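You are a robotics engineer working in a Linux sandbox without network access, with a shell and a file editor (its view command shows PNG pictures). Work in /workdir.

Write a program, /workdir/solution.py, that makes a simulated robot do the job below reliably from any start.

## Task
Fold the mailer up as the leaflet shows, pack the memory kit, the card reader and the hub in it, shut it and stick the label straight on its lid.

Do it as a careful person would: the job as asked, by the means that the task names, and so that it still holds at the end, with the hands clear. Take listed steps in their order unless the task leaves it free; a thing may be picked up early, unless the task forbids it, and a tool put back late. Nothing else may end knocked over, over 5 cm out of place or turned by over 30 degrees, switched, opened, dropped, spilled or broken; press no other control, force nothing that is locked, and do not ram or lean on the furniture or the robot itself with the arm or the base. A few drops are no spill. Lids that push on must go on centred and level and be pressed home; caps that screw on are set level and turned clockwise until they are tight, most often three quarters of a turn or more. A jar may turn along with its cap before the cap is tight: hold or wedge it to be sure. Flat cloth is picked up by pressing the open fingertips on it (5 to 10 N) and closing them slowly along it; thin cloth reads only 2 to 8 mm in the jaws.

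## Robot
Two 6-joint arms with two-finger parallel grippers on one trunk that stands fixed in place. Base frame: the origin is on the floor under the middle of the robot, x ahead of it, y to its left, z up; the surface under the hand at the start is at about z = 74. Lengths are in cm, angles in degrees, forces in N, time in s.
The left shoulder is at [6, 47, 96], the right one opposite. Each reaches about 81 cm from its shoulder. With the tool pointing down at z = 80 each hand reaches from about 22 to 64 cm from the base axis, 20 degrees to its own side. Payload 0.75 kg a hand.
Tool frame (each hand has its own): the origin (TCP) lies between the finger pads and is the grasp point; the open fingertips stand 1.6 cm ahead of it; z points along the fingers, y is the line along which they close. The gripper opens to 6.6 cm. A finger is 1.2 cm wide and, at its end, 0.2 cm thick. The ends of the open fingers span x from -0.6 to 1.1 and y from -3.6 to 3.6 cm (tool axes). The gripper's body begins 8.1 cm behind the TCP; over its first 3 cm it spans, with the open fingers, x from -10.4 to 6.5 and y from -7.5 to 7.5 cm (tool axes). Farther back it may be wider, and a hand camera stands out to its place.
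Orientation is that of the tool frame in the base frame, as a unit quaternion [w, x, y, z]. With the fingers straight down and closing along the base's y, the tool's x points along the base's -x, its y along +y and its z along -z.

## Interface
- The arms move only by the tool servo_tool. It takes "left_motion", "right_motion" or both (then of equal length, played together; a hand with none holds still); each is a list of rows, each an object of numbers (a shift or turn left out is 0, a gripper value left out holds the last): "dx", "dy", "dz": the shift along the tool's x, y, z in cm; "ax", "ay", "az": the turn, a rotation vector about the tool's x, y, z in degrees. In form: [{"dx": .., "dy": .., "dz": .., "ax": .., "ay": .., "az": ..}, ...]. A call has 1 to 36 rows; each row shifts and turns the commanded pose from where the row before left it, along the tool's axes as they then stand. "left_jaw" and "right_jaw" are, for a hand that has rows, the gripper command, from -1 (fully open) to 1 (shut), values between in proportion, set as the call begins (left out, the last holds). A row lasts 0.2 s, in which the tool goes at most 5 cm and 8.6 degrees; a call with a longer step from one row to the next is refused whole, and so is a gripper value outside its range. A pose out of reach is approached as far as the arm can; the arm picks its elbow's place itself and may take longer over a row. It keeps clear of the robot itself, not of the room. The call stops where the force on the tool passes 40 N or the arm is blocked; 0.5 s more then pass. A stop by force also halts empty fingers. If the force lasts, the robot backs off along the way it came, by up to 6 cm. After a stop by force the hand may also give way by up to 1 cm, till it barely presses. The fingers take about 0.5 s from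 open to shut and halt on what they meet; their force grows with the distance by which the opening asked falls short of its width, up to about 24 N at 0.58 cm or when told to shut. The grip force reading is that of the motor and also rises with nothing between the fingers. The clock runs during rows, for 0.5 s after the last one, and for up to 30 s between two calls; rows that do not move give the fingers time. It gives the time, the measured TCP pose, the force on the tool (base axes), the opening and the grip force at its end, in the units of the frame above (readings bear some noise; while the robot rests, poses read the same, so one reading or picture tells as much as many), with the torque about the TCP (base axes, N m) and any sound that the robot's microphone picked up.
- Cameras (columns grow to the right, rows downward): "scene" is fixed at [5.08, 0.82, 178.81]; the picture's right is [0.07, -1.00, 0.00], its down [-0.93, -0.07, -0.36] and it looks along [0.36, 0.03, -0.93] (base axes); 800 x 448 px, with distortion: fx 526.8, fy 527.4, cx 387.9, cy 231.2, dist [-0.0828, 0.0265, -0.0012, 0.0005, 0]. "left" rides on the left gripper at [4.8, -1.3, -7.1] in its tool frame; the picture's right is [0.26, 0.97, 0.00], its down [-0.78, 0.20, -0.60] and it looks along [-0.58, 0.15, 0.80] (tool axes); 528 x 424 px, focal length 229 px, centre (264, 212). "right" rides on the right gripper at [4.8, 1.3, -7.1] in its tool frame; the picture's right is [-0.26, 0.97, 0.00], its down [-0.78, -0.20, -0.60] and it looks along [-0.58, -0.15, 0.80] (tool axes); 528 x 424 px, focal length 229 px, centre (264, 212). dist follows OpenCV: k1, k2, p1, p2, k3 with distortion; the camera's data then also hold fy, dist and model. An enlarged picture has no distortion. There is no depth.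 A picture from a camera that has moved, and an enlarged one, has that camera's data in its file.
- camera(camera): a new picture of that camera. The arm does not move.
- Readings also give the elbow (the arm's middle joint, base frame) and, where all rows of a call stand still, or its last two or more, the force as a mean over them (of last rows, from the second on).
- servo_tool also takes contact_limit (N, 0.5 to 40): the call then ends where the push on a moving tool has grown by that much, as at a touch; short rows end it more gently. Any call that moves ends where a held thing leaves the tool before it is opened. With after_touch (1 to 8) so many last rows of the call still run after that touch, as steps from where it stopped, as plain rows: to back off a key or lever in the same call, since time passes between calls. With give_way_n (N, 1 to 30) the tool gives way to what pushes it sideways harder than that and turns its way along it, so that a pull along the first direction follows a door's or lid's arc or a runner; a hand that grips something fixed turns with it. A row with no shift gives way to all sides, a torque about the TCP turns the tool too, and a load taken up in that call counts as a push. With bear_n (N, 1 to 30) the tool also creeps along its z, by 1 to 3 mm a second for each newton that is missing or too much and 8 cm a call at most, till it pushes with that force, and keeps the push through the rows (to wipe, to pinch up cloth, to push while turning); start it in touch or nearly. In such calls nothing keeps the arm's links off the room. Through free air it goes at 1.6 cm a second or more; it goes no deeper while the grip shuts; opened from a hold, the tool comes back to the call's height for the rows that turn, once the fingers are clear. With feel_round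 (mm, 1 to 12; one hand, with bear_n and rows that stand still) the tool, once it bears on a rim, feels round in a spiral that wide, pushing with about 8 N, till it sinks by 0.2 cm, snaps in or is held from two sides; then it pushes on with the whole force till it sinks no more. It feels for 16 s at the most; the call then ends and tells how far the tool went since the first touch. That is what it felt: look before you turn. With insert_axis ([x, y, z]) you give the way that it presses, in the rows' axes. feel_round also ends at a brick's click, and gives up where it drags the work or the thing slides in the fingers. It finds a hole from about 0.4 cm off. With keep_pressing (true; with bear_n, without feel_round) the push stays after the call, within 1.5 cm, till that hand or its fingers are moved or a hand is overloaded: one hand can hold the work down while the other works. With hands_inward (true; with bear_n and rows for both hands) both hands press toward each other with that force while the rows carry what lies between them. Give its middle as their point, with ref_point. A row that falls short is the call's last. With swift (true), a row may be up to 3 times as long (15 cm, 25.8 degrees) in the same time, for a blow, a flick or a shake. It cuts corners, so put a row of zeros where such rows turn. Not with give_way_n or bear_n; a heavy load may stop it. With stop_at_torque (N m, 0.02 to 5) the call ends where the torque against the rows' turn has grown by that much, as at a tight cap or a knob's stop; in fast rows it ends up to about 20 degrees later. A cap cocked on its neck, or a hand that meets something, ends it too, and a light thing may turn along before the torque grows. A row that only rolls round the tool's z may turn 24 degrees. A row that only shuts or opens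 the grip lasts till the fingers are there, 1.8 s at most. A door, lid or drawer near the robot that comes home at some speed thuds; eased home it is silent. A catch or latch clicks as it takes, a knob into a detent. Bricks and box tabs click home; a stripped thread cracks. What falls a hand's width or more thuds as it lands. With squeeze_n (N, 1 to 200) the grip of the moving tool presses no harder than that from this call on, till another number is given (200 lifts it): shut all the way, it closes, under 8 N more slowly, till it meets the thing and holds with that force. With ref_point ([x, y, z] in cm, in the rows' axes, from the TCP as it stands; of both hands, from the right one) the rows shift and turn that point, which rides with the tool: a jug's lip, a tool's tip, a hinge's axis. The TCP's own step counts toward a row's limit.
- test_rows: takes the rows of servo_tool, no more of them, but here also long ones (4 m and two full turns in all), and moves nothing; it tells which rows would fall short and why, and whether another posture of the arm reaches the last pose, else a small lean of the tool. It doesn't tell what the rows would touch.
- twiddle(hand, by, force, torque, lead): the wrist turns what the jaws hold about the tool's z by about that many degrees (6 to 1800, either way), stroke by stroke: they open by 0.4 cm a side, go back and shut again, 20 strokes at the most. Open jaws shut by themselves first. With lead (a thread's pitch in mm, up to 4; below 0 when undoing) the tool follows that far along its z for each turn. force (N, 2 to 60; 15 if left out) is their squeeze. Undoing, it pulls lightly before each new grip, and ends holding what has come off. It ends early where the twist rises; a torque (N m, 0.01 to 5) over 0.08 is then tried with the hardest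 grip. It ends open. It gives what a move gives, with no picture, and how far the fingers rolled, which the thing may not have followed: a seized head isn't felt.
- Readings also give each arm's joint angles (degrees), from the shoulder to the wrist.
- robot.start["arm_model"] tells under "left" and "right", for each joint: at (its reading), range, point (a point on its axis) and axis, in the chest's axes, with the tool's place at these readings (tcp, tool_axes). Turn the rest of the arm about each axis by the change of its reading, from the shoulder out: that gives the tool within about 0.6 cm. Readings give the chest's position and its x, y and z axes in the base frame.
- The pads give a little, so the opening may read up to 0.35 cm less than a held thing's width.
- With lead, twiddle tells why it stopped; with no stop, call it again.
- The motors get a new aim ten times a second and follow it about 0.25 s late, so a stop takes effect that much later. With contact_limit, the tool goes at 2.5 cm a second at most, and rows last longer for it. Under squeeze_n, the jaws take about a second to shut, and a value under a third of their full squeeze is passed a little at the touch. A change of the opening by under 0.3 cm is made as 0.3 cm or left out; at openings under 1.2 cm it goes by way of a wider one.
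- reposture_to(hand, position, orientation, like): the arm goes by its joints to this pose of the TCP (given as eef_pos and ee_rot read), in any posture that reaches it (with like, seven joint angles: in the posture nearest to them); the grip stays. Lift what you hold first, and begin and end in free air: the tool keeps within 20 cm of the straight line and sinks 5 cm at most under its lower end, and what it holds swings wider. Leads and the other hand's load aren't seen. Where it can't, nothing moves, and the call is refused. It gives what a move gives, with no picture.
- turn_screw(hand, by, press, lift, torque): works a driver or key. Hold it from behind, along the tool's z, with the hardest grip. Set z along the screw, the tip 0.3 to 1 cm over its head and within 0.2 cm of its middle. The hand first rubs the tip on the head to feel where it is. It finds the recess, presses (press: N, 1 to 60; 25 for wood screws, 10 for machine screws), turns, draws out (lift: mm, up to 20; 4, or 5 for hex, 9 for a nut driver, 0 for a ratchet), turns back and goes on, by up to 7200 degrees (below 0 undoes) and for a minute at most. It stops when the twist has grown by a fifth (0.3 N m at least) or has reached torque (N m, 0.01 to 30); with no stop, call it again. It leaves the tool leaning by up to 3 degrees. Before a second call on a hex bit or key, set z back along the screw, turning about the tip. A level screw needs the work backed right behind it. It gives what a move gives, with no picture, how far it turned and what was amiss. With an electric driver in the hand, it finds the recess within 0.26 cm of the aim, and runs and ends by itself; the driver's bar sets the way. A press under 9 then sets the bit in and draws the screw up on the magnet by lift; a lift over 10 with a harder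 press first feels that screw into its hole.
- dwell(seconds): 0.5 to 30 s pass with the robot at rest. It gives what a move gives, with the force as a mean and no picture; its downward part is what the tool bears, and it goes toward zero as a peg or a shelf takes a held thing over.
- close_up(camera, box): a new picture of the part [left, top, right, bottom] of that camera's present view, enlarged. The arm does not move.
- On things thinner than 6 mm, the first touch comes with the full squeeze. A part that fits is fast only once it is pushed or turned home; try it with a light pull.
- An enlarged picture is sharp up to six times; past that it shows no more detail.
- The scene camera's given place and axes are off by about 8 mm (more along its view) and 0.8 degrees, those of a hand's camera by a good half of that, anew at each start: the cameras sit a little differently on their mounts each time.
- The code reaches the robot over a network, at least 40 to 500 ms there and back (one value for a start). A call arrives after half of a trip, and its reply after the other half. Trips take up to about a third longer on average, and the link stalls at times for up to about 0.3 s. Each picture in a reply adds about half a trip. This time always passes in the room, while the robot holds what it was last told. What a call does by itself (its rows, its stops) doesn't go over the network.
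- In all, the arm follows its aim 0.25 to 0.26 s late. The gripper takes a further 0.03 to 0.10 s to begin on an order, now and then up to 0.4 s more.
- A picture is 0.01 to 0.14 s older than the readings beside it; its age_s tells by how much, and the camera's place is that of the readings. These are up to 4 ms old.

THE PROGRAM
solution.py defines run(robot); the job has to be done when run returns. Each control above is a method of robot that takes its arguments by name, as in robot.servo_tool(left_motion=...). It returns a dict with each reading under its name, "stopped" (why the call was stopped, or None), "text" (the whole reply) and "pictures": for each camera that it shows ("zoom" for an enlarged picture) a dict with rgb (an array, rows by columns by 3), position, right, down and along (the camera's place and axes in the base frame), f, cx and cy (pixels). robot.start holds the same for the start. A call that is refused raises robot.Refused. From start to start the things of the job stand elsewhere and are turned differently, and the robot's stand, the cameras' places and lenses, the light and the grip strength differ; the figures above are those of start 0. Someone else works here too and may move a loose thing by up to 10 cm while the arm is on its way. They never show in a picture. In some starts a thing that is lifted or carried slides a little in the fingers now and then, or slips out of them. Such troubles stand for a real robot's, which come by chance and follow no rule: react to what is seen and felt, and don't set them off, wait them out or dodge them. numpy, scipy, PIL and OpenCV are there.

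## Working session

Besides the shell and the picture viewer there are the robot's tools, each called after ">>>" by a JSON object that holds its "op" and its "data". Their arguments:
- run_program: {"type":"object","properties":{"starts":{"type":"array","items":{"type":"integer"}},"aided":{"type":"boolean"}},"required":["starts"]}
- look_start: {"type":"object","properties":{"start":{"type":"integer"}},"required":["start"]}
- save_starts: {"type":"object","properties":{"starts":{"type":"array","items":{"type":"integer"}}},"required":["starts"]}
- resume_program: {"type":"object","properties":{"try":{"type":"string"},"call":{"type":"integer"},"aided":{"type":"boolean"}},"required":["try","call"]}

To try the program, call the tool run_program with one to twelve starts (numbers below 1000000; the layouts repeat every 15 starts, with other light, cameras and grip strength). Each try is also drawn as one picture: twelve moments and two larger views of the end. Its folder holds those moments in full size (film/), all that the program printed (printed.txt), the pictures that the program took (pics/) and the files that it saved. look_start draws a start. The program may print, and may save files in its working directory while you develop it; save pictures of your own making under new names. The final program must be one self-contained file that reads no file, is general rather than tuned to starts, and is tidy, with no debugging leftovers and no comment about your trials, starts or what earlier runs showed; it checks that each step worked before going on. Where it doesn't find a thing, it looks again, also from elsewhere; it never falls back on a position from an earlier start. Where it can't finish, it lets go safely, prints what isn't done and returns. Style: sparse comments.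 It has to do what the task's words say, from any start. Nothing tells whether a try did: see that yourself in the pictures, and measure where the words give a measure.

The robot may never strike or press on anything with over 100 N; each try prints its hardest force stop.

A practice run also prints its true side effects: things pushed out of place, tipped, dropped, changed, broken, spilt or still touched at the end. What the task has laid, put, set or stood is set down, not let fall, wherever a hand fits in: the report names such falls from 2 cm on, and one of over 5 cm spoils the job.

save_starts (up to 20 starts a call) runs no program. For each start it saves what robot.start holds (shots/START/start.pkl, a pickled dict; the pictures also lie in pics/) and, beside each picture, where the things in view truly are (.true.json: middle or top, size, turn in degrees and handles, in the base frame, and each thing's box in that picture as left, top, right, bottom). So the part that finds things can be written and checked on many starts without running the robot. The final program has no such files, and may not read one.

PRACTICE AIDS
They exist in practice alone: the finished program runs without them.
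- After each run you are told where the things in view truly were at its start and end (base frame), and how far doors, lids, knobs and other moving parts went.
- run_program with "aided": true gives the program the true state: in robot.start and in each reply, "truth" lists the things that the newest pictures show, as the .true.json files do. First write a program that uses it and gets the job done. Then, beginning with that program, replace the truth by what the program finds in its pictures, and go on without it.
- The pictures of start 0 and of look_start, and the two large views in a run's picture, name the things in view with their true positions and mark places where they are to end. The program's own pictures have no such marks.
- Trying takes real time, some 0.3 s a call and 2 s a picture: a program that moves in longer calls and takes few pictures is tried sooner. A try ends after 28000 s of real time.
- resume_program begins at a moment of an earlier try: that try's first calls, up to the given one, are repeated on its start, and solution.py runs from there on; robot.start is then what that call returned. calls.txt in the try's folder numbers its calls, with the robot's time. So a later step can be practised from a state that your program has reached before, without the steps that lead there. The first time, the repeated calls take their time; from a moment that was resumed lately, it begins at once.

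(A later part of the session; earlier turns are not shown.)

```bash
cd /workdir; ls dev runs | head -100; wc -l dev/*.py
```

```text
dev:
base.py
dbg.py
e1.py
e10.py
e11.py
e12.py
e13.py
e14.py
e15.py
e2.py
e3.py
e4.py
e5.py
e6.py
e7.py
e8.py
e9.py
ex.py
job.py
job_042.py
kin.py
last.sh
lay.py
mk.sh
model.py
mont.py
mot.py
plan.py
rect.py
vis.py

runs:
002_start1
003_start0
004_start0
005_start2
006_start3
007_start3
008_start3
009_start3
010_start3
011_start3
012_start3
013_start7
014_start3
015_start3
016_start3
017_start0
018_start3
019_start3
020_start3
021_start3
022_start3
023_start3
024_start3
025_start3
026_start3
027_start3
028_start3
029_start3
030_start3
031_start3
032_start3
033_start3
034_start3
035_start3
036_start3
037_start3
038_start3
039_start3
040_start3
041_start3
042_start3
043_start3
    9 dev/base.py
   12 dev/dbg.py
   31 dev/e1.py
   18 dev/e10.py
   11 dev/e11.py
    3 dev/e12.py
    7 dev/e13.py
    8 dev/e14.py
    8 dev/e15.py
   19 dev/e2.py
   13 dev/e3.py
   14 dev/e4.py
   18 dev/e5.py
   24 dev/e6.py
    2 dev/e7.py
   26 dev/e8.py
   26 dev/e9.py
   61 dev/ex.py
  166 dev/job.py
  176 dev/job_042.py
   29 dev/kin.py
   24 dev/lay.py
   49 dev/model.py
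   13 dev/mont.py
   90 dev/mot.py
   24 dev/plan.py
   10 dev/rect.py
  130 dev/vis.py
 1021 total
```

```bash
cd /workdir; cat dev/base.py dev/model.py dev/mot.py
```

```text
import numpy as np, cv2, pickle, copy
from scipy.spatial.transform import Rotation as Rot
from scipy.optimize import least_squares
np.set_printoptions(precision=2, suppress=True, linewidth=160)
def qR(q): return Rot.from_quat([q[1],q[2],q[3],q[0]]).as_matrix()
def rv(R): return np.degrees(Rot.from_matrix(R).as_rotvec())
def Rv(v): return Rot.from_rotvec(np.radians(np.asarray(v,float))).as_matrix()
def Rz(a): return Rv([0,0,a])
DOWN=np.diag([-1.,1,-1])
def _half(side):
    m=lambda P:[(side*u,v) for u,v in P]; n='R' if side>0 else 'L'; ax=(0,-side,0)
    ear=[(8.99,5.75),(13.4,5.75),(13.87,6.2),(13.87,10.15),(11.3,11.55),(8.99,11.55)]
    return {'outer'+n:('floor',(side*9.33,0),ax,m([(9.33,-5.52),(15.84,-5.52),(15.84,5.52),(9.33,5.52)])),
            'top'+n:('outer'+n,(side*15.84,0),ax,m([(15.84,-5.2),(16.5,-5.1),(16.5,5.1),(15.84,5.2)])),
            'inner'+n:('top'+n,(side*16.5,0),ax,m([(16.5,-5.1),(22.7,-4.82),(22.7,4.82),(16.5,5.1)])),
            'earF'+n:('front',(side*8.99,0),ax,m([(u,-v) for u,v in ear])),
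            'earB'+n:('back',(side*8.99,0),ax,m(ear)),
            'wing'+n:('lid',(side*8.14,0),ax,m([(8.14,12.1),(9.3,12.4),(10.4,12.9),(11.4,13.65),(12.3,14.6),(13.72,16.7),(13.72,19.75),(8.14,21.7)]))}
def _rect(u,v0,v1): return [(-u,v0),(u,v0),(u,v1),(-u,v1)]
PANELS={'floor':(None,(0,0),(1,0,0),_rect(9.33,-5.41,5.41)),
        'front':('floor',(0,-5.41),(-1,0,0),_rect(8.99,-11.8,-5.41)),
        'back':('floor',(0,5.41),(1,0,0),_rect(8.99,5.41,11.87)),
        'lid':('back',(0,11.87),(1,0,0),_rect(8.17,11.87,22.25)),
        'flap':('lid',(0,22.25),(1,0,0),[(-7.68,22.25),(7.68,22.25),(7.68,26.2),(7.1,27.6),(5.7,28.2),(-5.7,28.2),(-7.1,27.6),(-7.68,26.2)]),
        **_half(1),**_half(-1)}
def panel_frames(ang):
    T={None:(np.eye(3),np.zeros(3))}
    for n,(par,h,ax,_) in PANELS.items():
        R,t=T[par]; S=cv2.Rodrigues(np.array(ax,float)*np.radians(ang.get(n,0)))[0]; h=np.array([*h,.15])
        T[n]=R@S,t+R@(h-S@h)
    return T
def on_panel(ang,n,u,v,w=.15):
    R,t=panel_frames(ang)[n]; return R@[u,v,w]+t
def _hull(a,b,step=.8):
    n=lambda d:np.linspace(0,1,int(d/step)+2)
    out=[]
    for t in n(abs(a[4]-b[4])):
        x0,x1,y0,y1,z=np.array(a)*(1-t)+np.array(b)*t
        out+=[(x0+(x1-x0)*i,y0+(y1-y0)*j,z) for i in n(x1-x0) for j in n(y1-y0) if t in(0,1) or i in(0,1) or j in (0,1)]
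    return np.array(out)
def hand_parts(h,width):
    o=width/2; cy=-1.4 if h=='left' else 1.4
    f=np.vstack([_hull((-.6,.6,o,o+.2,1.6),(-2.5,2.5,o+.3,o+2.7,-4.7),.5),_hull((-2.5,2.5,o+.3,o+2.7,-4.7),(-1.8,1.8,o+.3,o+2.4,-8.1))])
    return {'f+':f,'f-':f*[1,-1,1],'rail':_hull((-2.2,2.2,-7.5,7.5,-8.1),(-3,3,-7.5,7.5,-11)),
            'cam':_hull((4.2,6.5,cy-1.2,cy+1.2,-6.6),(3,6.5,cy-1.2,cy+1.2,-9.2)),
            'mount':_hull((-9,-6,-2.2,2.2,-9.5),(-10.5,-2,-2.2,2.2,-14)),'wrist':_hull((-2.5,2.5,-2.5,2.5,-11),(-3,3,-3,3,-21),1.2)}
def panel_distance(P,ang):
    out={}; T=panel_frames(ang)
    for n,(_,_,_,poly) in PANELS.items():
        R,t=T[n]; Q=(P-t)@R; A=np.array(poly,float); E=np.roll(A,-1,0)-A
        D=Q[:,None,:2]-A; k=np.clip((D*E).sum(2)/(E*E).sum(1),0,1); d=np.linalg.norm(D-k[...,None]*E,axis=2).min(1)
        c=D[...,0]*E[:,1]-D[...,1]*E[:,0]; d[(c>0).all(1)|(c<0).all(1)]=0
        out[n]=np.hypot(d,Q[:,2]-.15).min()-.15
    return out
def ori(az,tu=0,tv=0):
    # fingers down, hand camera toward azimuth az, top leaning to +u by tu and to +v by tv
    return Rv([-tv,0,0])@Rv([0,tu,0])@Rz(az+180)@DOWN
def cs(a): return np.cos(np.radians(a)),np.sin(np.radians(a))
FRICTION=np.array([.3,.58,.53,.28,.18,.36])
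STIFF=np.radians([71,250,240,60,75,16])
HANDS=('left','right')
class Arm:
    def __init__(s,name,start):
        s.name=name; s.model=Chain(start['arm_model'][name],np.array(start['chest position'])); s.chain=s.model
        s.read(start); s.aim=s.q.copy(); s.slip=np.array([0,-1.,0,0,0,0]); s.force=np.zeros(3); s.tip=np.array([.32,0,1.6])
        s.cmd=s.model.fk(s.command(s.aim))
        v=View(start['pictures'][name]); p,R=s.model.fk(s.q); s.eye=R.T@(v.pos0-p),R.T@v.R0; s.fix=np.zeros(15)
    def corrected(s,fix):
        c=copy.copy(s.model); c.at=c.at-fix[:6]; c.point=c.point+fix[12:]; c.tcp=c.tcp+fix[12:]; return c
    def camera(s,q,fix=None):
        fix=s.fix if fix is None else fix; p,R=s.corrected(fix).fk(q)
        return p+R@(s.eye[0]+fix[9:12]),R@Rv(fix[6:9])@s.eye[1],p
    def read(s,r):
        q=np.array(r[s.name+'_joint angles'])[[0,1,3,4,5,6]]
        s.raw=np.array(r[s.name+'_eef_pos']),qR(r[s.name+'_ee_rot'])
        s.q=.5*(q+s.model.ik(s.raw,q)); s.width=r[s.name+'_grip_width']
    def command(s,q):
        p,R,pts,axs=s.model.frames(q)
        def torque(x,f,n=6): return np.einsum('ij,ij->i',np.cross(x-pts,f),axs)/100*(np.arange(6)<n)
        sag=torque(pts[2],[0,0,-4.],2)+torque(pts[4],[0,0,-5.],4)+torque(p-12*R[:,2],[0,0,-1.])
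        return q+FRICTION*s.slip+(torque(p+R@s.tip,s.force)-sag)/STIFF
    def step(s,pose,force):
        q=s.chain.ik(pose,s.aim); s.slip=np.clip(s.slip+(q-s.aim)/.12,-1,1); s.aim=q; s.force=force
        if np.linalg.norm(s.chain.fk(q)[0]-pose[0])>.2: log('  SHORT',s.name,pose[0],q)
        p,R=s.cmd; s.cmd=s.model.fk(s.command(q))
        return dict(zip(('dx','dy','dz','ax','ay','az'),map(float,(*(R.T@(s.cmd[0]-p)),*rv(R.T@s.cmd[1])))))
    def pose(s): return s.chain.fk(s.aim)
    def now(s): return s.chain.fk(s.q)
def line(a,b,n):
    d=rv(a[1].T@b[1]); return [(a[0]+(b[0]-a[0])*t,a[1]@Rv(d*t)) for t in np.arange(1,n+1)/n]
def steps(a,b,step): return np.linspace(a,b,int(np.ceil(abs(b-a)/step))+1)[1:]
class Bot:
    """Moves the fingertips through points given in the mailer's frame."""
    def __init__(s,robot):
        s.robot=robot; s.r=robot.start; s.arm={h:Arm(h,s.r) for h in HANDS}; s.st=dict(x=36.,y=4.,yaw=-90.); s.scene_fix=np.zeros(6)
        s.scene={k:v for k,v in s.r['pictures']['scene'].items()}; s.frame()
    def frame(s,st=None):
        st=st or s.st; s.c=np.array([st['x'],st['y'],TABLE]); s.G=Rz(st['yaw'])
    def play(s,paths,forces,jaw=None,free=False,**kw):
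        n=len(next(iter(paths.values())))
        for i in range(0,n,36):
            a={h+'_motion':[s.arm[h].step((s.c+s.G@(p-R@s.arm[h].tip),s.G@R),f) for (p,R),f in list(zip(v,forces[h]))[i:i+36]] for h,v in paths.items()}
            a.update({h+'_jaw':j for h,j in (jaw or {}).items()})
            s.r=s.robot.servo_tool(**a,**kw); st=s.r['stopped']
            for arm in s.arm.values(): arm.read(s.r)
            if st:
                for a in s.arm.values(): a.cmd=a.raw; a.aim=a.q.copy(); a.force=np.zeros(3)
                return st
        if free:
            for h in paths:
                a=s.arm[h]; a.cmd=a.model.fk(a.command(a.aim)+.6*(a.q-a.aim)*(np.abs(a.slip)>.99))
    def at(s,h,real=False):
        a=s.arm[h]; p,R=a.now() if real else a.pose(); return s.G.T@(p+R@a.tip-s.c),s.G.T@R
    def lag(s,h): return s.at(h,True)[0]-s.at(h)[0]
    def tip(s,**t):
        for h,y in t.items(): s.arm[h].tip=np.array([.32,y,1.6])
    def mv(s,step=3.,jaw=None,force={},free=False,turn=6.,kw={},rows=2,**to):
        to={h:v if isinstance(v,list) else [v] for h,v in to.items()}
        segs=max(map(len,to.values())); cur={h:s.at(h) for h in to}; paths={h:[] for h in to}
        for i in range(segs):
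            nxt={h:v[min(i,len(v)-1)] for h,v in to.items()}
            nxt={h:(cur[h][0] if p is None else np.array(p,float),cur[h][1] if R is None else R) for h,(p,R) in nxt.items()}
            n=max(max(np.linalg.norm(nxt[h][0]-cur[h][0])/step,np.linalg.norm(rv(cur[h][1].T@nxt[h][1]))/turn,1 if segs>1 else rows) for h in to)
            for h in to: paths[h]+=line(cur[h],nxt[h],int(np.ceil(n)))
            cur=nxt
        forces={}
        for h,v in paths.items():
            f0=s.arm[h].force; f1=s.G@np.array(force[h],float) if h in force else f0
            forces[h]=[f0+(f1-f0)*min(1,(k+1)/min(len(v),4)) for k in range(len(v))]
        return s.play(paths,forces,jaw,free,**kw)
    def path(s,A,jaw=None,**fn):
        P={h:[f(a) for a in A] for h,f in fn.items()}
        return s.play({h:[(np.array(p[0],float),p[1]) for p in v] for h,v in P.items()},{h:[s.G@np.array(p[2],float) for p in v] for h,v in P.items()},jaw)
    def press(s,**f): return s.mv(rows=4,force=f,**{h:(None,None) for h in f})
    def grip(s,**j): return s.mv(rows=3,jaw=j,**{h:(None,None) for h in j})
    def land(s,**to):
        for z in (4,1.2): s.mv(free=True,step=2 if z==4 else 1,**{h:(np.add(p,[0,0,z]),R) for h,(p,R) in to.items()})
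        return s.mv(step=.4,**to)
    def hand_view(s,h,sd=(.3,.15)):
        a=s.arm[h]; r=s.robot.camera(camera=h); v=View(r['pictures'][h],sd=sd); v.q=a.q.copy()
        v.pos0,v.R0,v.pivot=a.camera(v.q); return v
    def scene_view(s,P=None,size=None,sd=(.1,.1)):
        if P is None: pic=s.robot.camera(camera='scene')['pictures']['scene']
        else:
            v=View(s.scene); v.fix=s.scene_fix; x,y=v.project(np.array(P,float)); H,W=v.rgb.shape[:2]
            h=min(v.pic['f']*size/v.local(P)[2]/2,H/2); w=h*W/H; x=np.clip(x,w,W-w); y=np.clip(y,h,H-h)
            pic=s.robot.close_up(camera='scene',box=[int(x-w),int(y-h),int(x+w),int(y+h)])['pictures']['zoom']
        v=View(pic,sd=sd); v.fix=s.scene_fix.copy(); return v
```

```bash
cd /workdir; cat dev/job.py dev/ex.py dev/e15.py dev/mk.sh dev/last.sh
```

```text
SIDE={'left':-1,'right':1}
POSE_SD=dict(x=1.,y=1.,yaw=3.)
def outward(h,lean=0,tv=0,roll=0): return ori(90-SIDE[h]*(90+roll),SIDE[h]*lean,tv)
def across(h,lean=0,tv=0): return ori(-90,SIDE[h]*lean,tv)
class Job(Bot):
    def calibrate(s):
        s.frame(dict(x=34,y=4,yaw=-90))
        s.mv(free=True,jaw=dict(left=-1,right=-1),**{h:((SIDE[h]*30,-3,27),outward(h,15,0,45)) for h in HANDS})
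        scene=s.scene_view(sd=(.8,.8)); st,score=search_mailer([scene],dict(x=37,y=3,yaw=-90),20,60)
        st,_=fit_mailer([scene],st,dict(x=5,y=5,yaw=10),(10,6,4,3)); log('scene',st,score)
        scene=s.scene_view(np.array([st['x'],st['y'],TABLE])+Rz(st['yaw'])@[0,7,0],48,(.8,.8))
        s.frame(dict(x=35,y=st['y']*.6,yaw=-90)); views={h:[] for h in HANDS}
        for u,v,w,lean,tv,roll in((16,-2,20,5,0,0),(15,-4,14,10,-15,60),(14,-2,11,30,-15,95),(13,4,10,30,0,10),(15,9,13,25,10,-45),(17,9,16,5,-5,-70),(17,2,9,-5,0,-15),(16,-2,14,20,-10,35)):
            s.mv(free=True,**{h:((SIDE[h]*u,v,w),outward(h,lean,tv,roll)) for h in HANDS})
            for h in HANDS: views[h].append(s.hand_view(h))
        fingers={}
        for h,a in s.arm.items():
            grey=np.percentile([v.im[...,1] for v in views[h]],75,axis=0).astype(np.float32)
            a.fix[6:12],fingers[h]=fit_mount(views[h][0],grey,a.eye,a.width)
        x=np.r_[st['x'],st['y'],st['yaw'],s.arm['left'].fix,s.arm['right'].fix]; x0=np.r_[x[:3],np.zeros(30)]
        sd=np.r_[3,3,3,np.tile(np.r_[.7,.7,.7,3,3,3,MOUNT_SD,.3,.3,.3],2)]
        for wide in(True,False,False):
            data=[]
            for k,h in enumerate(HANDS):
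                for v in views[h]:
                    v.pos0,v.R0,v.pivot=s.arm[h].camera(v.q); v.fix[:]=0; v.sd=np.repeat((4,2) if wide else (1,.5),3)
                    _,e=fit_mailer([v],st,{},(40,30,24,16,10,6,4,3) if wide else (16,10,6,4,3))
                    i,p,px,n,sg=e['found'][0]
                    if e['hits']>max(40,.35*e['of']) and e['rms']<1.3: data.append((k,v,p,px,n,sg))
            def residual(x):
                out=[(x-x0)/sd]+[2*fingers[h](x[9+15*k:15+15*k]) for k,h in enumerate(HANDS)]; G=Rz(x[2])
                for k,v,p,px,n,sg in data:
                    c,R,_=s.arm[HANDS[k]].camera(v.q,x[3+15*k:18+15*k]); out.append(((v.pixel((p@G.T+[x[0],x[1],TABLE]-c)@R)-px)*n).sum(1)/sg/2)
                return np.concatenate(out)
            r=least_squares(residual,x,loss='soft_l1',x_scale=sd,max_nfev=15); x=r.x; st=dict(zip(('x','y','yaw'),x))
            for k,h in enumerate(HANDS): s.arm[h].fix=x[3+15*k:18+15*k].copy()
            log('cal',len(data),'%.2f'%np.median(np.abs(r.fun)),x[:3])
        for a in s.arm.values(): a.chain=a.corrected(a.fix); log(a.name,a.fix)
        s.st=st; s.frame(); _,e=fit_mailer([scene],st,{},(30,20,12,8,5,3)); s.scene_fix=scene.fix; log('scene fix',scene.fix,e['hits'],e['of'])
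    def find(s,views,sd=POSE_SD):
        s.st,e=fit_mailer(views,s.st,sd,(16,10,6,4,3)); s.frame(); log('find',{k:round(v,1) for k,v in s.st.items() if k in sd},e['hits'],e['of'])
    def drag(s,goal):
        P={h:((SIDE[h]*13.3,0,.3),outward(h,20)) for h in HANDS}
        s.mv(free=True,jaw=dict(left=1,right=1),**{h:(np.add(p,[0,0,8]),R) for h,(p,R) in P.items()})
        s.land(**P); s.press(left=(0,0,-7),right=(0,0,-7))
        s.st.update(goal); s.frame(); s.mv(step=.8,**P); s.press(left=(0,0,0),right=(0,0,0))
        s.mv(step=1.5,jaw=dict(left=-1,right=-1),**{h:[(np.add(p,[0,0,3]),R),((SIDE[h]*16,0,12),R)] for h,(p,R) in P.items()})
        s.find([s.hand_view(h) for h in HANDS],dict(x=2,y=2,yaw=5))
    def hold(s,h,p,R,width,force=15):
        s.tip(**{h:0}); s.mv(free=True,jaw={h:1-width/3.3},**{h:(np.add(p,[0,0,9]),R)})
        s.land(**{h:(p,R)}); s.press(**{h:(0,0,-force)})
    def unhold(s,h,to=None):
        s.press(**{h:(0,0,0)}); p,R=s.at(h); s.mv(free=True,**{h:[(p+[0,0,3],R)]+([to] if to else [])})
    def lift_front(s,h='left',o='right'):
        sd=SIDE[h]; s.tip(**{h:sd*3.3}); s.mv(free=True,jaw={h:-1},**{h:((sd*8,-10,9),outward(h,10))})
        H=((-sd*1,5.6,.3),outward(o,38)); s.hold(o,*H,6.6)
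        def arc(a):
            c,n=cs(a); F=np.interp(a,[0,35,65],[8,6,2])
            return on_panel(dict(front=a),'front',sd*4,-11.3)-[0,0,np.interp(a,[0,60],[.2,.4])],outward(h,0,np.interp(a,[0,30],[-7,0])),(0,F*c,-F*n)
        p,R,F=arc(0); s.land(**{h:(p+[0,-1.2,0],R)})
        s.mv(step=.3,force={h:F,o:(0,-6,-16)},**{h:(p,R),o:(None,None)}); look(s,'touch',h)
        s.path(steps(0,66,3),**{h:arc,o:lambda a:(*H,(0,np.interp(a,[30,66],[-6,-1]),-16))}); ask(s,'lifted','front')
        p,R=s.at(h); s.mv(free=True,force={h:(0,0,0),o:(0,0,-15)},**{h:[(p+[0,-1,2.5],R),(p+[0,-1,4],outward(h,20))],o:(None,None)})
    def fold_front(s,h='left',o='right',top=150):
        sd=SIDE[h]; s.tip(**{h:sd*3.3}); a0=s.st['front']; H=s.at(o); gap=min(6.4*cs(a0)[1],2)
        def arc(a):
            c,n=cs(a); F=np.interp(a,[0,50],[7,0]); N=np.interp(a,[a0,a0+10,132,top],[0,4.5,4.5,16]); u=sd*5.5
            edge=on_panel(dict(front=min(a,90)),'front',u,-11.6,0)-[0,0,np.interp(a,[50,90],[gap,1.4])]
            p=edge if a<=90 else on_panel(dict(front=a),'front',u,-10.4,0)
            R=outward(h,np.interp(a,[30,90],[0,22]),np.interp(a,[0,30],[-7,0]))
            return p,R,(0,F*c+N*n*np.interp(a,[132,top],[1,.5]),-F*n+N*c)
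        p,R,F=arc(a0); s.land(**{h:(p+[0,-1.2,0],R)}); s.mv(step=.3,force={h:F,o:(0,-4,-16)},**{h:(p,R),o:(None,None)})
        for b0,b1 in((a0,50),(50,90),(90,130),(130,top)):
            s.path(steps(b0,b1,3),**{h:arc,o:lambda a:(*H,(0,-np.interp(a,[30,90,150],[4,2,1]),-16))}); ask(s,'push %d'%b1,'front')
        s.robot.dwell(seconds=1); ask(s,'held','front')
        s.path(steps(top,100,5),**{h:lambda a:(*arc(a)[:2],(0,0,0))}); p,R=s.at(h)
        s.mv(free=True,**{h:[(p+[0,-2.5,.5],R),(p+[0,-2.5,4],R),(p+[sd*6,-1,9],R)]}); s.unhold(o,((-sd*14,2,14),outward(o,20)))
    def lid_tool(s,h,a,lean=0,tv=0): return Rz(-SIDE[h]*np.degrees(np.arctan(.35*max(cs(a)[0],0))))@outward(h,lean,tv)
    def prise_lid(s,h='left',o='right',push=10):
        sd=SIDE[h]; s.tip(**{h:-sd*3.3}); s.mv(free=True,jaw={h:-1},**{h:((sd*12,18,11),s.lid_tool(h,0,10))})
        H=((sd*2,-2,.4),outward(o,25,-8)); s.hold(o,*H,0,16)
        def arc(a):
            c,n=cs(a); N=np.interp(a,[0,14],[0,2.5]); al=min(a/2,14)
            return on_panel(dict(back=al,lid=a-al),'lid',sd*10.2,20.6)-[0,0,.2],s.lid_tool(h,a,0,np.interp(a,[0,30],[8,2])),(-sd*.33*push,-push*c-N*n,-push*n+N*c)
        p,R,F=arc(0); s.land(**{h:(p+[sd*.4,1.2,0],R)})
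        s.mv(step=.3,force={h:F,o:(sd*2,push*.65,-17)},**{h:(p,R),o:(None,None)})
        s.path(steps(0,48,3),**{h:arc}); ask(s,'prised','lid','back')
        s.mv(free=True,step=1.5,force={h:(0,0,0),o:(0,0,-16)},**{h:(s.at(h)[0]+[sd*1,3.5,.5],None),o:(None,None)})
    def raise_lid(s,h='left',o='right'):
        sd=SIDE[h]; s.tip(**{h:-sd*3.3}); a0=s.st['lid']+s.st.get('back',0); H=s.at(o); gap=min(9*cs(a0)[1],1.8)
        def arc(a):
            c,n=cs(a); al=s.st.get('back',0)+np.interp(a,[a0,a0+20],[0,8]); N=np.interp(a,[a0,a0+15],[0,3]); F=np.interp(a,[0,50],[4,0])
            p=on_panel(dict(back=al,lid=a-al),'lid',sd*np.interp(a,[60,90],[10.4,8.3]),20.8,0)-[0,0,np.interp(a,[45,65,90],[gap,2,4.3])]
            return p,s.lid_tool(h,a,np.interp(a,[25,85],[0,25]),np.interp(a,[0,30],[8,0])),(-sd*.33*(F+N*n),-F*c-N*n,-F*n+N*c)
        p,R,F=arc(a0); s.land(**{h:(p+[sd*.4,1.3,0],R)}); s.mv(step=.4,force={h:F,o:(0,2,-16)},**{h:(p,R),o:(None,None)})
        s.path(steps(a0,90,3),**{h:arc}); ask(s,'raised','lid','back')
        p,R=s.at(h); s.tip(**{h:0})
        for w in (5,3.5,2,0): s.mv(jaw={h:1-w/3.3},**{h:(p+[0,-w/2-.15,0],R)})
        s.grip(**{h:1}); log('pinch',s.arm[h].width)
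    def haul_back(s,h='left',o='right',top=152):
        sd=SIDE[h]
        def arc(a,load=1):
            la=np.interp(a,[10,55,105,120,140],[90,90,64,62,68]); c,n=cs(a)
            F=np.interp(a,[8,20,100,120,132,top],[0,0,0,1,1,1])
            force=(1-F)*np.interp(a,[8,20],[0,5])*np.array([0,-n,c])+F*np.array([0,0,-np.interp(a,[132,top],[8,15])])
            return on_panel(dict(back=a,lid=la-a),'lid',sd*8.3,16.6),outward(h,25,90-la),force*load
        for a0,a1 in((8,60),(60,100),(100,122)):
            if s.path(steps(a0,a1,4),**{h:arc}): return
            ask(s,'back %d'%a1,'back','lid')
        s.press(**{o:(0,0,0)}); p,R=s.at(o); s.mv(free=True,**{o:[(p+[-sd*1,0,2],R),(p+[-sd*18,0,8],R)]}); ask(s,'free','back','lid')
        s.path(steps(122,top,3),**{h:arc}); s.robot.dwell(seconds=1); ask(s,'over','back','lid')
        def back(a):
            la=np.interp(a,[85,top],[52,68]); return on_panel(dict(back=a,lid=la-a),'lid',sd*8.3,16.6),outward(h,25,90-la),(0,0,0)
        s.path(steps(top,85,5),**{h:back}); s.grip(**{h:-.2}); p,R=s.at(h); s.mv(free=True,**{h:(p+R@[5,0,-8],R)})
    def fold_ear(s,h,wall,top=150):
        sd=SIDE[h]; name='ear'+wall[0].upper()+'LR'[sd>0]; vs=1 if wall=='back' else -1; e0=s.st.get(name,0); s.tip(**{h:0})
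        def arc(e,off=0,load=1):
            R,t=panel_frames({**s.st,name:e})[name]
            return R@[sd*12.7,vs*7.9,-.2-off]+t,Rz(-sd*vs*np.interp(e,[60,150],[0,20]))@outward(h,45),R[:,2]*load*np.interp(e,[e0,e0+20],[0,2.5])
        p,R,_=arc(e0,1.6); out=np.array([sd*4.,0,2])
        s.mv(free=True,jaw={h:1},**{h:[(np.r_[sd*18,s.at(h)[0][1],max(s.at(h)[0][2],7)],R),(p+out+[sd*1,0,3],R),(p+out,R),(p,R)]})
        s.mv(step=.5,**{h:arc(e0)[:2]})
        for a0,a1 in((e0,90),(90,top)): s.path(steps(a0,a1,5),**{h:arc}); ask(s,'ear %d'%a1,name)
        s.path(steps(top,80,8),**{h:lambda e:arc(e,.3,0)}); s.mv(free=True,**{h:(s.at(h)[0]+[sd*7,0,4],None)})
        sync(s,'rest',name,wall)
    def prise_side(s,h,o,push=8):
        sd=SIDE[h]; n='LR'[sd>0]; s.tip(**{h:-sd*3.3}); s.mv(free=True,jaw={h:-1},**{h:((sd*22,0,10),across(h))})
        s.hold(o,(-sd*2.5,-1,.3),across(o,10),0,17)
        def arc(a):
            c,k=cs(a); N=np.interp(a,[0,12],[0,3.3]); F=np.interp(a,[0,35,60],[push,push,push*.6])
            return on_panel({'inner'+n:a},'inner'+n,sd*22.3,0)-[0,0,np.interp(a,[0,60],[.2,.4])],across(h,np.interp(a,[0,14],[7,0])),(-sd*(F*c+N*k),0,-F*k+N*c)
        p,R,F=arc(0); s.land(**{h:(p+[sd*1.3,0,0],R)}); s.mv(step=.3,force={h:F,o:(sd*5,0,-17)},**{h:(p,R),o:(None,None)}); look(s,'touch',h)
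        a=36; s.path(steps(0,a,3),**{h:arc})
        while a<56 and sd*s.at(h,True)[0][0]>21.5: look(s,'side %d %s'%(a,s.at(h,True)[0]),h); s.path(steps(a,a+4,2),**{h:arc}); a+=4
        look(s,'side %d %s'%(a,s.at(h,True)[0]),h)
        p,R=s.at(h); s.mv(free=True,step=1.5,force={h:(0,0,0),o:(0,0,-17)},**{h:(p+[sd*3,0,1.5],across(h,10)),o:(None,None)})
        look(s,'rest',h,update=True)
    def raise_side(s,h,o):
        sd=SIDE[h]; n='LR'[sd>0]; s.tip(**{h:-sd*3.3}); c0=s.st['inner'+n]; c1=10+c0/.56; gap=min(6.2*cs(c0)[1]-.1,1.8)
        def arc(a):
            g={'outer'+n:max(a,0),'top'+n:np.interp(a,[-10,14,40],[0,10,6]),'inner'+n:np.interp(a,[-10,14,40],[c0,c1,c1-5])}; t=sum(g.values())
            edge=on_panel(g,'inner'+n,sd*22.7,0,0)-[0,0,gap]; face=on_panel(g,'inner'+n,sd*(22.7-gap),0,0)
            return edge if t<90 else face,across(h,np.interp(t,[60,100],[8,15])),np.interp(a,[-10,10,30,70],[0,1,.7,.5])*np.array([-sd*4,0,1.5])
        p,R,_=arc(-10); s.land(**{h:(p+[sd*1.3,0,0],R)}); s.mv(step=.5,**{h:(p,R)})
        for a0,a1 in((-10,10),(10,25),(25,70)): s.path(steps(a0,a1,2.5),**{h:arc}); look(s,'outer %d'%a1,h)
        s.path(steps(70,35,6),**{h:lambda a:(arc(a)[0]+[sd*(70-a)/12,0,0],arc(a)[1],(0,0,0))}); s.mv(free=True,**{h:(s.at(h)[0]+[sd*2,0,5],None)}); look(s,'rest',h,update=True)
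    def brace(s,o):
        sd=SIDE[o]; R=outward(o,60); s.tip(**{o:0}); p=np.array([sd*7.5,0,6.2])
        s.mv(free=True,jaw={o:-1},**{o:[((sd*4,-1,9),None),((sd*8,0,11),None),(p+[0,0,4],R)]}); s.land(**{o:(p,R)}); s.press(**{o:(0,0,-10)}); look(s,'on ears',o)
        for w,z in((5.4,6.1),(4.2,6),(3.2,5.8),(2.2,5.6),(1.4,5.4)): s.mv(jaw={o:1-w/3.3},force={o:(0,0,-14)},**{o:(p*[1,1,0]+[0,0,z],R)})
        look(s,'brace %.1f'%s.arm[o].width,o)
    def roll_side(s,h,o):
        sd=SIDE[h]; n='LR'[sd>0]; a0=s.st['outer'+n]; c0=s.st['inner'+n]; c1=10+c0/.56; t0=a0+c0; t1=96+c0+(c1-c0)*.35; t2=104+c1; t3=178+c1
        def shape(t):
            a=np.interp(t,[t0,t1],[a0,91]); b=np.interp(t,[t0,t1,t2,t3],[0,5,13,87]); lean=np.interp(t,[185,t3,250,270],[35,25,5,0])
            d=np.interp(t,[t1,t2,t3,245],[1.7,1.9,2.8,4.3]); F,c=panel_frames({'outer'+n:a,'top'+n:b,'inner'+n:t-a-b})['inner'+n]; p=F@[sd*(16.5+d),0,0]+c
            edge=F@[sd*22.7,0,0]+c; p[2]=max(p[2],edge[2]-3.3) if t<80 else p[2]
            if t<80: p[0]=edge[0]-sd*(edge[2]-p[2])*.2
            N=np.interp(t,[t0,t1,t2,t2+15],[0,3,22/d,19/d]); T=np.interp(t,[t1,t2],[0,.25])*N
            return p,across(h,lean,np.interp(t,[150,205],[0,-10])),F@[sd*T,0,N],(9.48-sd*p[0])/cs(lean)[0]
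        p,R,_,_=shape(t0); s.tip(**{h:sd*1.8}); s.mv(free=True,jaw={h:1-3.6/3.3},**{h:[(p+[sd*2.5,0,6],R),(p+[sd*2,0,0],R)]}); s.mv(step=.5,**{h:(p,R)})
        for b0,b1 in((t0,90),(90,t1),(t1,t2),(t2,t2+22)): s.path(steps(b0,b1,3),**{h:shape}); look(s,'roll %d %s'%(b1,s.at(h,True)[0]),h)
        s.unhold(o); s.brace(o); save(s,'brace'); T=np.r_[t2+22,steps(t2+22,270,13)]
        for b0,b1 in zip(T,T[1:]):
            w=shape(b1)[3]; s.tip(**{h:sd*w/2}); s.path(steps(b0,b1,3),jaw={h:1-w/3.3},**{h:lambda t:(*shape(t)[:2],shape(t)[2]*[np.interp(t,[180,195],[1,0]),1,1])}); look(s,'roll %d w %.1f %.1f'%(b1,w,s.arm[h].width),h)
        s.grip(**{h:1}); look(s,'shut %.2f'%s.arm[h].width,h); ask(s,'','outer'+n,'top'+n,'inner'+n)
import glob,re
_lf=open('log.txt','w')
def log(*a): print(*a,file=_lf); _lf.flush()
SHORT={'front wall':'front','back wall':'back','lid':'lid','tuck flap':'flap'}
for _s,_n in(('left','L'),('right','R')):
    SHORT.update({_s+' outer wall':'outer'+_n,_s+' wall top':'top'+_n,_s+' inner wall':'inner'+_n,_s+' front ear':'earF'+_n,_s+' back ear':'earB'+_n,_s+' lid wing':'wing'+_n})
class Proxy:
    def __init__(s,robot): s.robot=robot; s.start=robot.start; s.n=0; s.truth=robot.start.get('truth'); s.Refused=robot.Refused; s.ang={}; s.job=None
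    def __getattr__(s,name):
        def f(**k):
            r=getattr(s.robot,name)(**k); s.n+=1
            if r.get('pictures'):
                s.truth=r.get('truth') or []; s.new={SHORT.get(t['name'][7:],t['name']):t['now'] for t in s.truth if 'now' in t}; s.ang.update(s.new); s.infer()
            if name=='servo_tool':
                extra=[l for l in r['text'].split('\n') if not re.match(r'(time|left_|right_|chest|left joints|right joints|truth|stops so far)',l)]
                if extra: log('  !!',s.n,r['time'],extra)
            return r
        return f
    def infer(s):
        m=[t for t in s.truth if t['name']=='mailer']; seen={SHORT[t['name'][7:]]:t['centre'] for t in s.truth if 'now' in t and t['name'][7:] in SHORT}
        miss={PANELS[n][0] for n in seen}; miss|={PANELS[n][0] for n in miss}; miss=sorted(miss-set(seen)-{'floor',None})
        if not m or not miss or m[0]['tilt']>1: return
        m=m[0]; G=Rz(m['yaw']); c=np.array([*m['centre'][:2],m['centre'][2]-.12]); x0=np.array([s.ang.get(k,0.) for k in miss])
        def res(x):
            T=panel_frames({**s.ang,**dict(zip(miss,x))})
            return np.concatenate([G@(T[n][0]@[*(np.min(PANELS[n][3],0)+np.max(PANELS[n][3],0))/2,.15]+T[n][1])+c-p for n,p in seen.items()]+[(x-x0)*.002])
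        x=least_squares(res,x0).x; new={k:float(v) for k,v,v0 in zip(miss,x,x0) if abs(v-v0)>2.5}; s.ang.update(new); s.new.update(new)
def save(j,tag):
    d={k:v for k,v in j.__dict__.items() if k not in('robot','arm','r')}
    arms={h:{k:(v.__dict__ if isinstance(v,Chain) else v) for k,v in a.__dict__.items()} for h,a in j.arm.items()}
    pickle.dump((d,arms,j.robot.n,j.robot.ang,{k:v for k,v in j.r.items() if k!='pictures'}),open('state_%s.pkl'%tag,'wb')); log('== saved',tag,'call',j.robot.n,'t',j.r['time'])
def begin(robot,run=None,tag=None):
    robot=Proxy(robot)
    if not run: return Job(robot)
    d,arms,robot.n,robot.ang,r=pickle.load(open(glob.glob('/workdir/runs/%s*/state_%s.pkl'%(run,tag))[0],'rb'))
    j=Job.__new__(Job); j.__dict__=d; j.robot=robot; j.r=r; j.arm={}
    for h,a in arms.items():
        j.arm[h]=A=Arm.__new__(Arm); A.__dict__=a
        for k in('model','chain'): c=Chain.__new__(Chain); c.__dict__=a[k]; a[k]=c
    return j
def tr(j,name):
    for t in j.robot.truth or []:
        if t['name']==name: return t
def look(j,tag='',cam=None,update=False,size=34,at=(0,0,4)):
    v=j.hand_view(cam) if cam else j.scene_view(j.c+j.G@at,size); m=tr(j,'mailer')
    if update:
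        j.st.update(j.robot.ang)
        if m: j.st.update(x=m['centre'][0],y=m['centre'][1],yaw=m['yaw']); j.frame()
    log(tag,'t%.1f'%j.r['time'],m and (m['centre'],m['yaw'],m['tilt']),changed(j,()),'|',*[h[0]+str(j.lag(h).round(1))+' F'+str((j.G.T@j.r[h+'_force']).round(0)) for h in HANDS])
    return j.robot.ang
def ask(j,tag,*names,one=False):
    for n in names[:1] if one else names:
        P=np.mean(PANELS[n][3],0); j.scene_view(j.c+j.G@on_panel(j.robot.ang,n,*P),11)
    m=tr(j,'mailer'); log(tag,'t%.1f'%j.r['time'],m and (m['centre'],m['yaw'],m['tilt']),changed(j,names),'|',*[h[0]+str(j.lag(h).round(1))+' F'+str((j.G.T@j.r[h+'_force']).round(0)) for h in HANDS])
    return j.robot.ang
def sync(j,tag,*names):
    ask(j,tag,*names); j.st.update(j.robot.ang); m=tr(j,'mailer')
    if m: j.st.update(x=m['centre'][0],y=m['centre'][1],yaw=m['yaw']); j.frame()
_last={}
def changed(j,names):
    out=' '.join('%s=%.0f'%(k,v) for k,v in j.robot.ang.items() if k in names or abs(v-_last.get(k,0))>1.5); _last.update(j.robot.ang); return out
def run(robot):
    j=begin(robot,'035','up'); changed(j,())
    j.prise_side('left','right'); save(j,'s1')
    if j.st['innerL']<5: return
    j.raise_side('left','right'); save(j,'s2')
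    if j.st['outerL']<15: return
    j.roll_side('left','right'); save(j,'s3')
    j.grip(left=.3); look(j,'open','left'); j.grip(left=-1); look(j,'open','left')
cd /workdir/dev; cat base.py kin.py model.py vis.py mot.py job.py ex.py $@ > ../solution.py
#!/bin/bash
# prints log of the latest run and makes /tmp/a.png from its pictures: last.sh cols scale [glob]
d=$(ls -d /workdir/runs/* | sort | tail -1); echo $d; cat $d/log.txt
fs=$(ls $d/pics/${3:-*}.png | grep -v /000_)
[ -n "$fs" ] && python3 /workdir/dev/mont.py /tmp/a.png ${1:-3} ${2:-0.65} $fs
```

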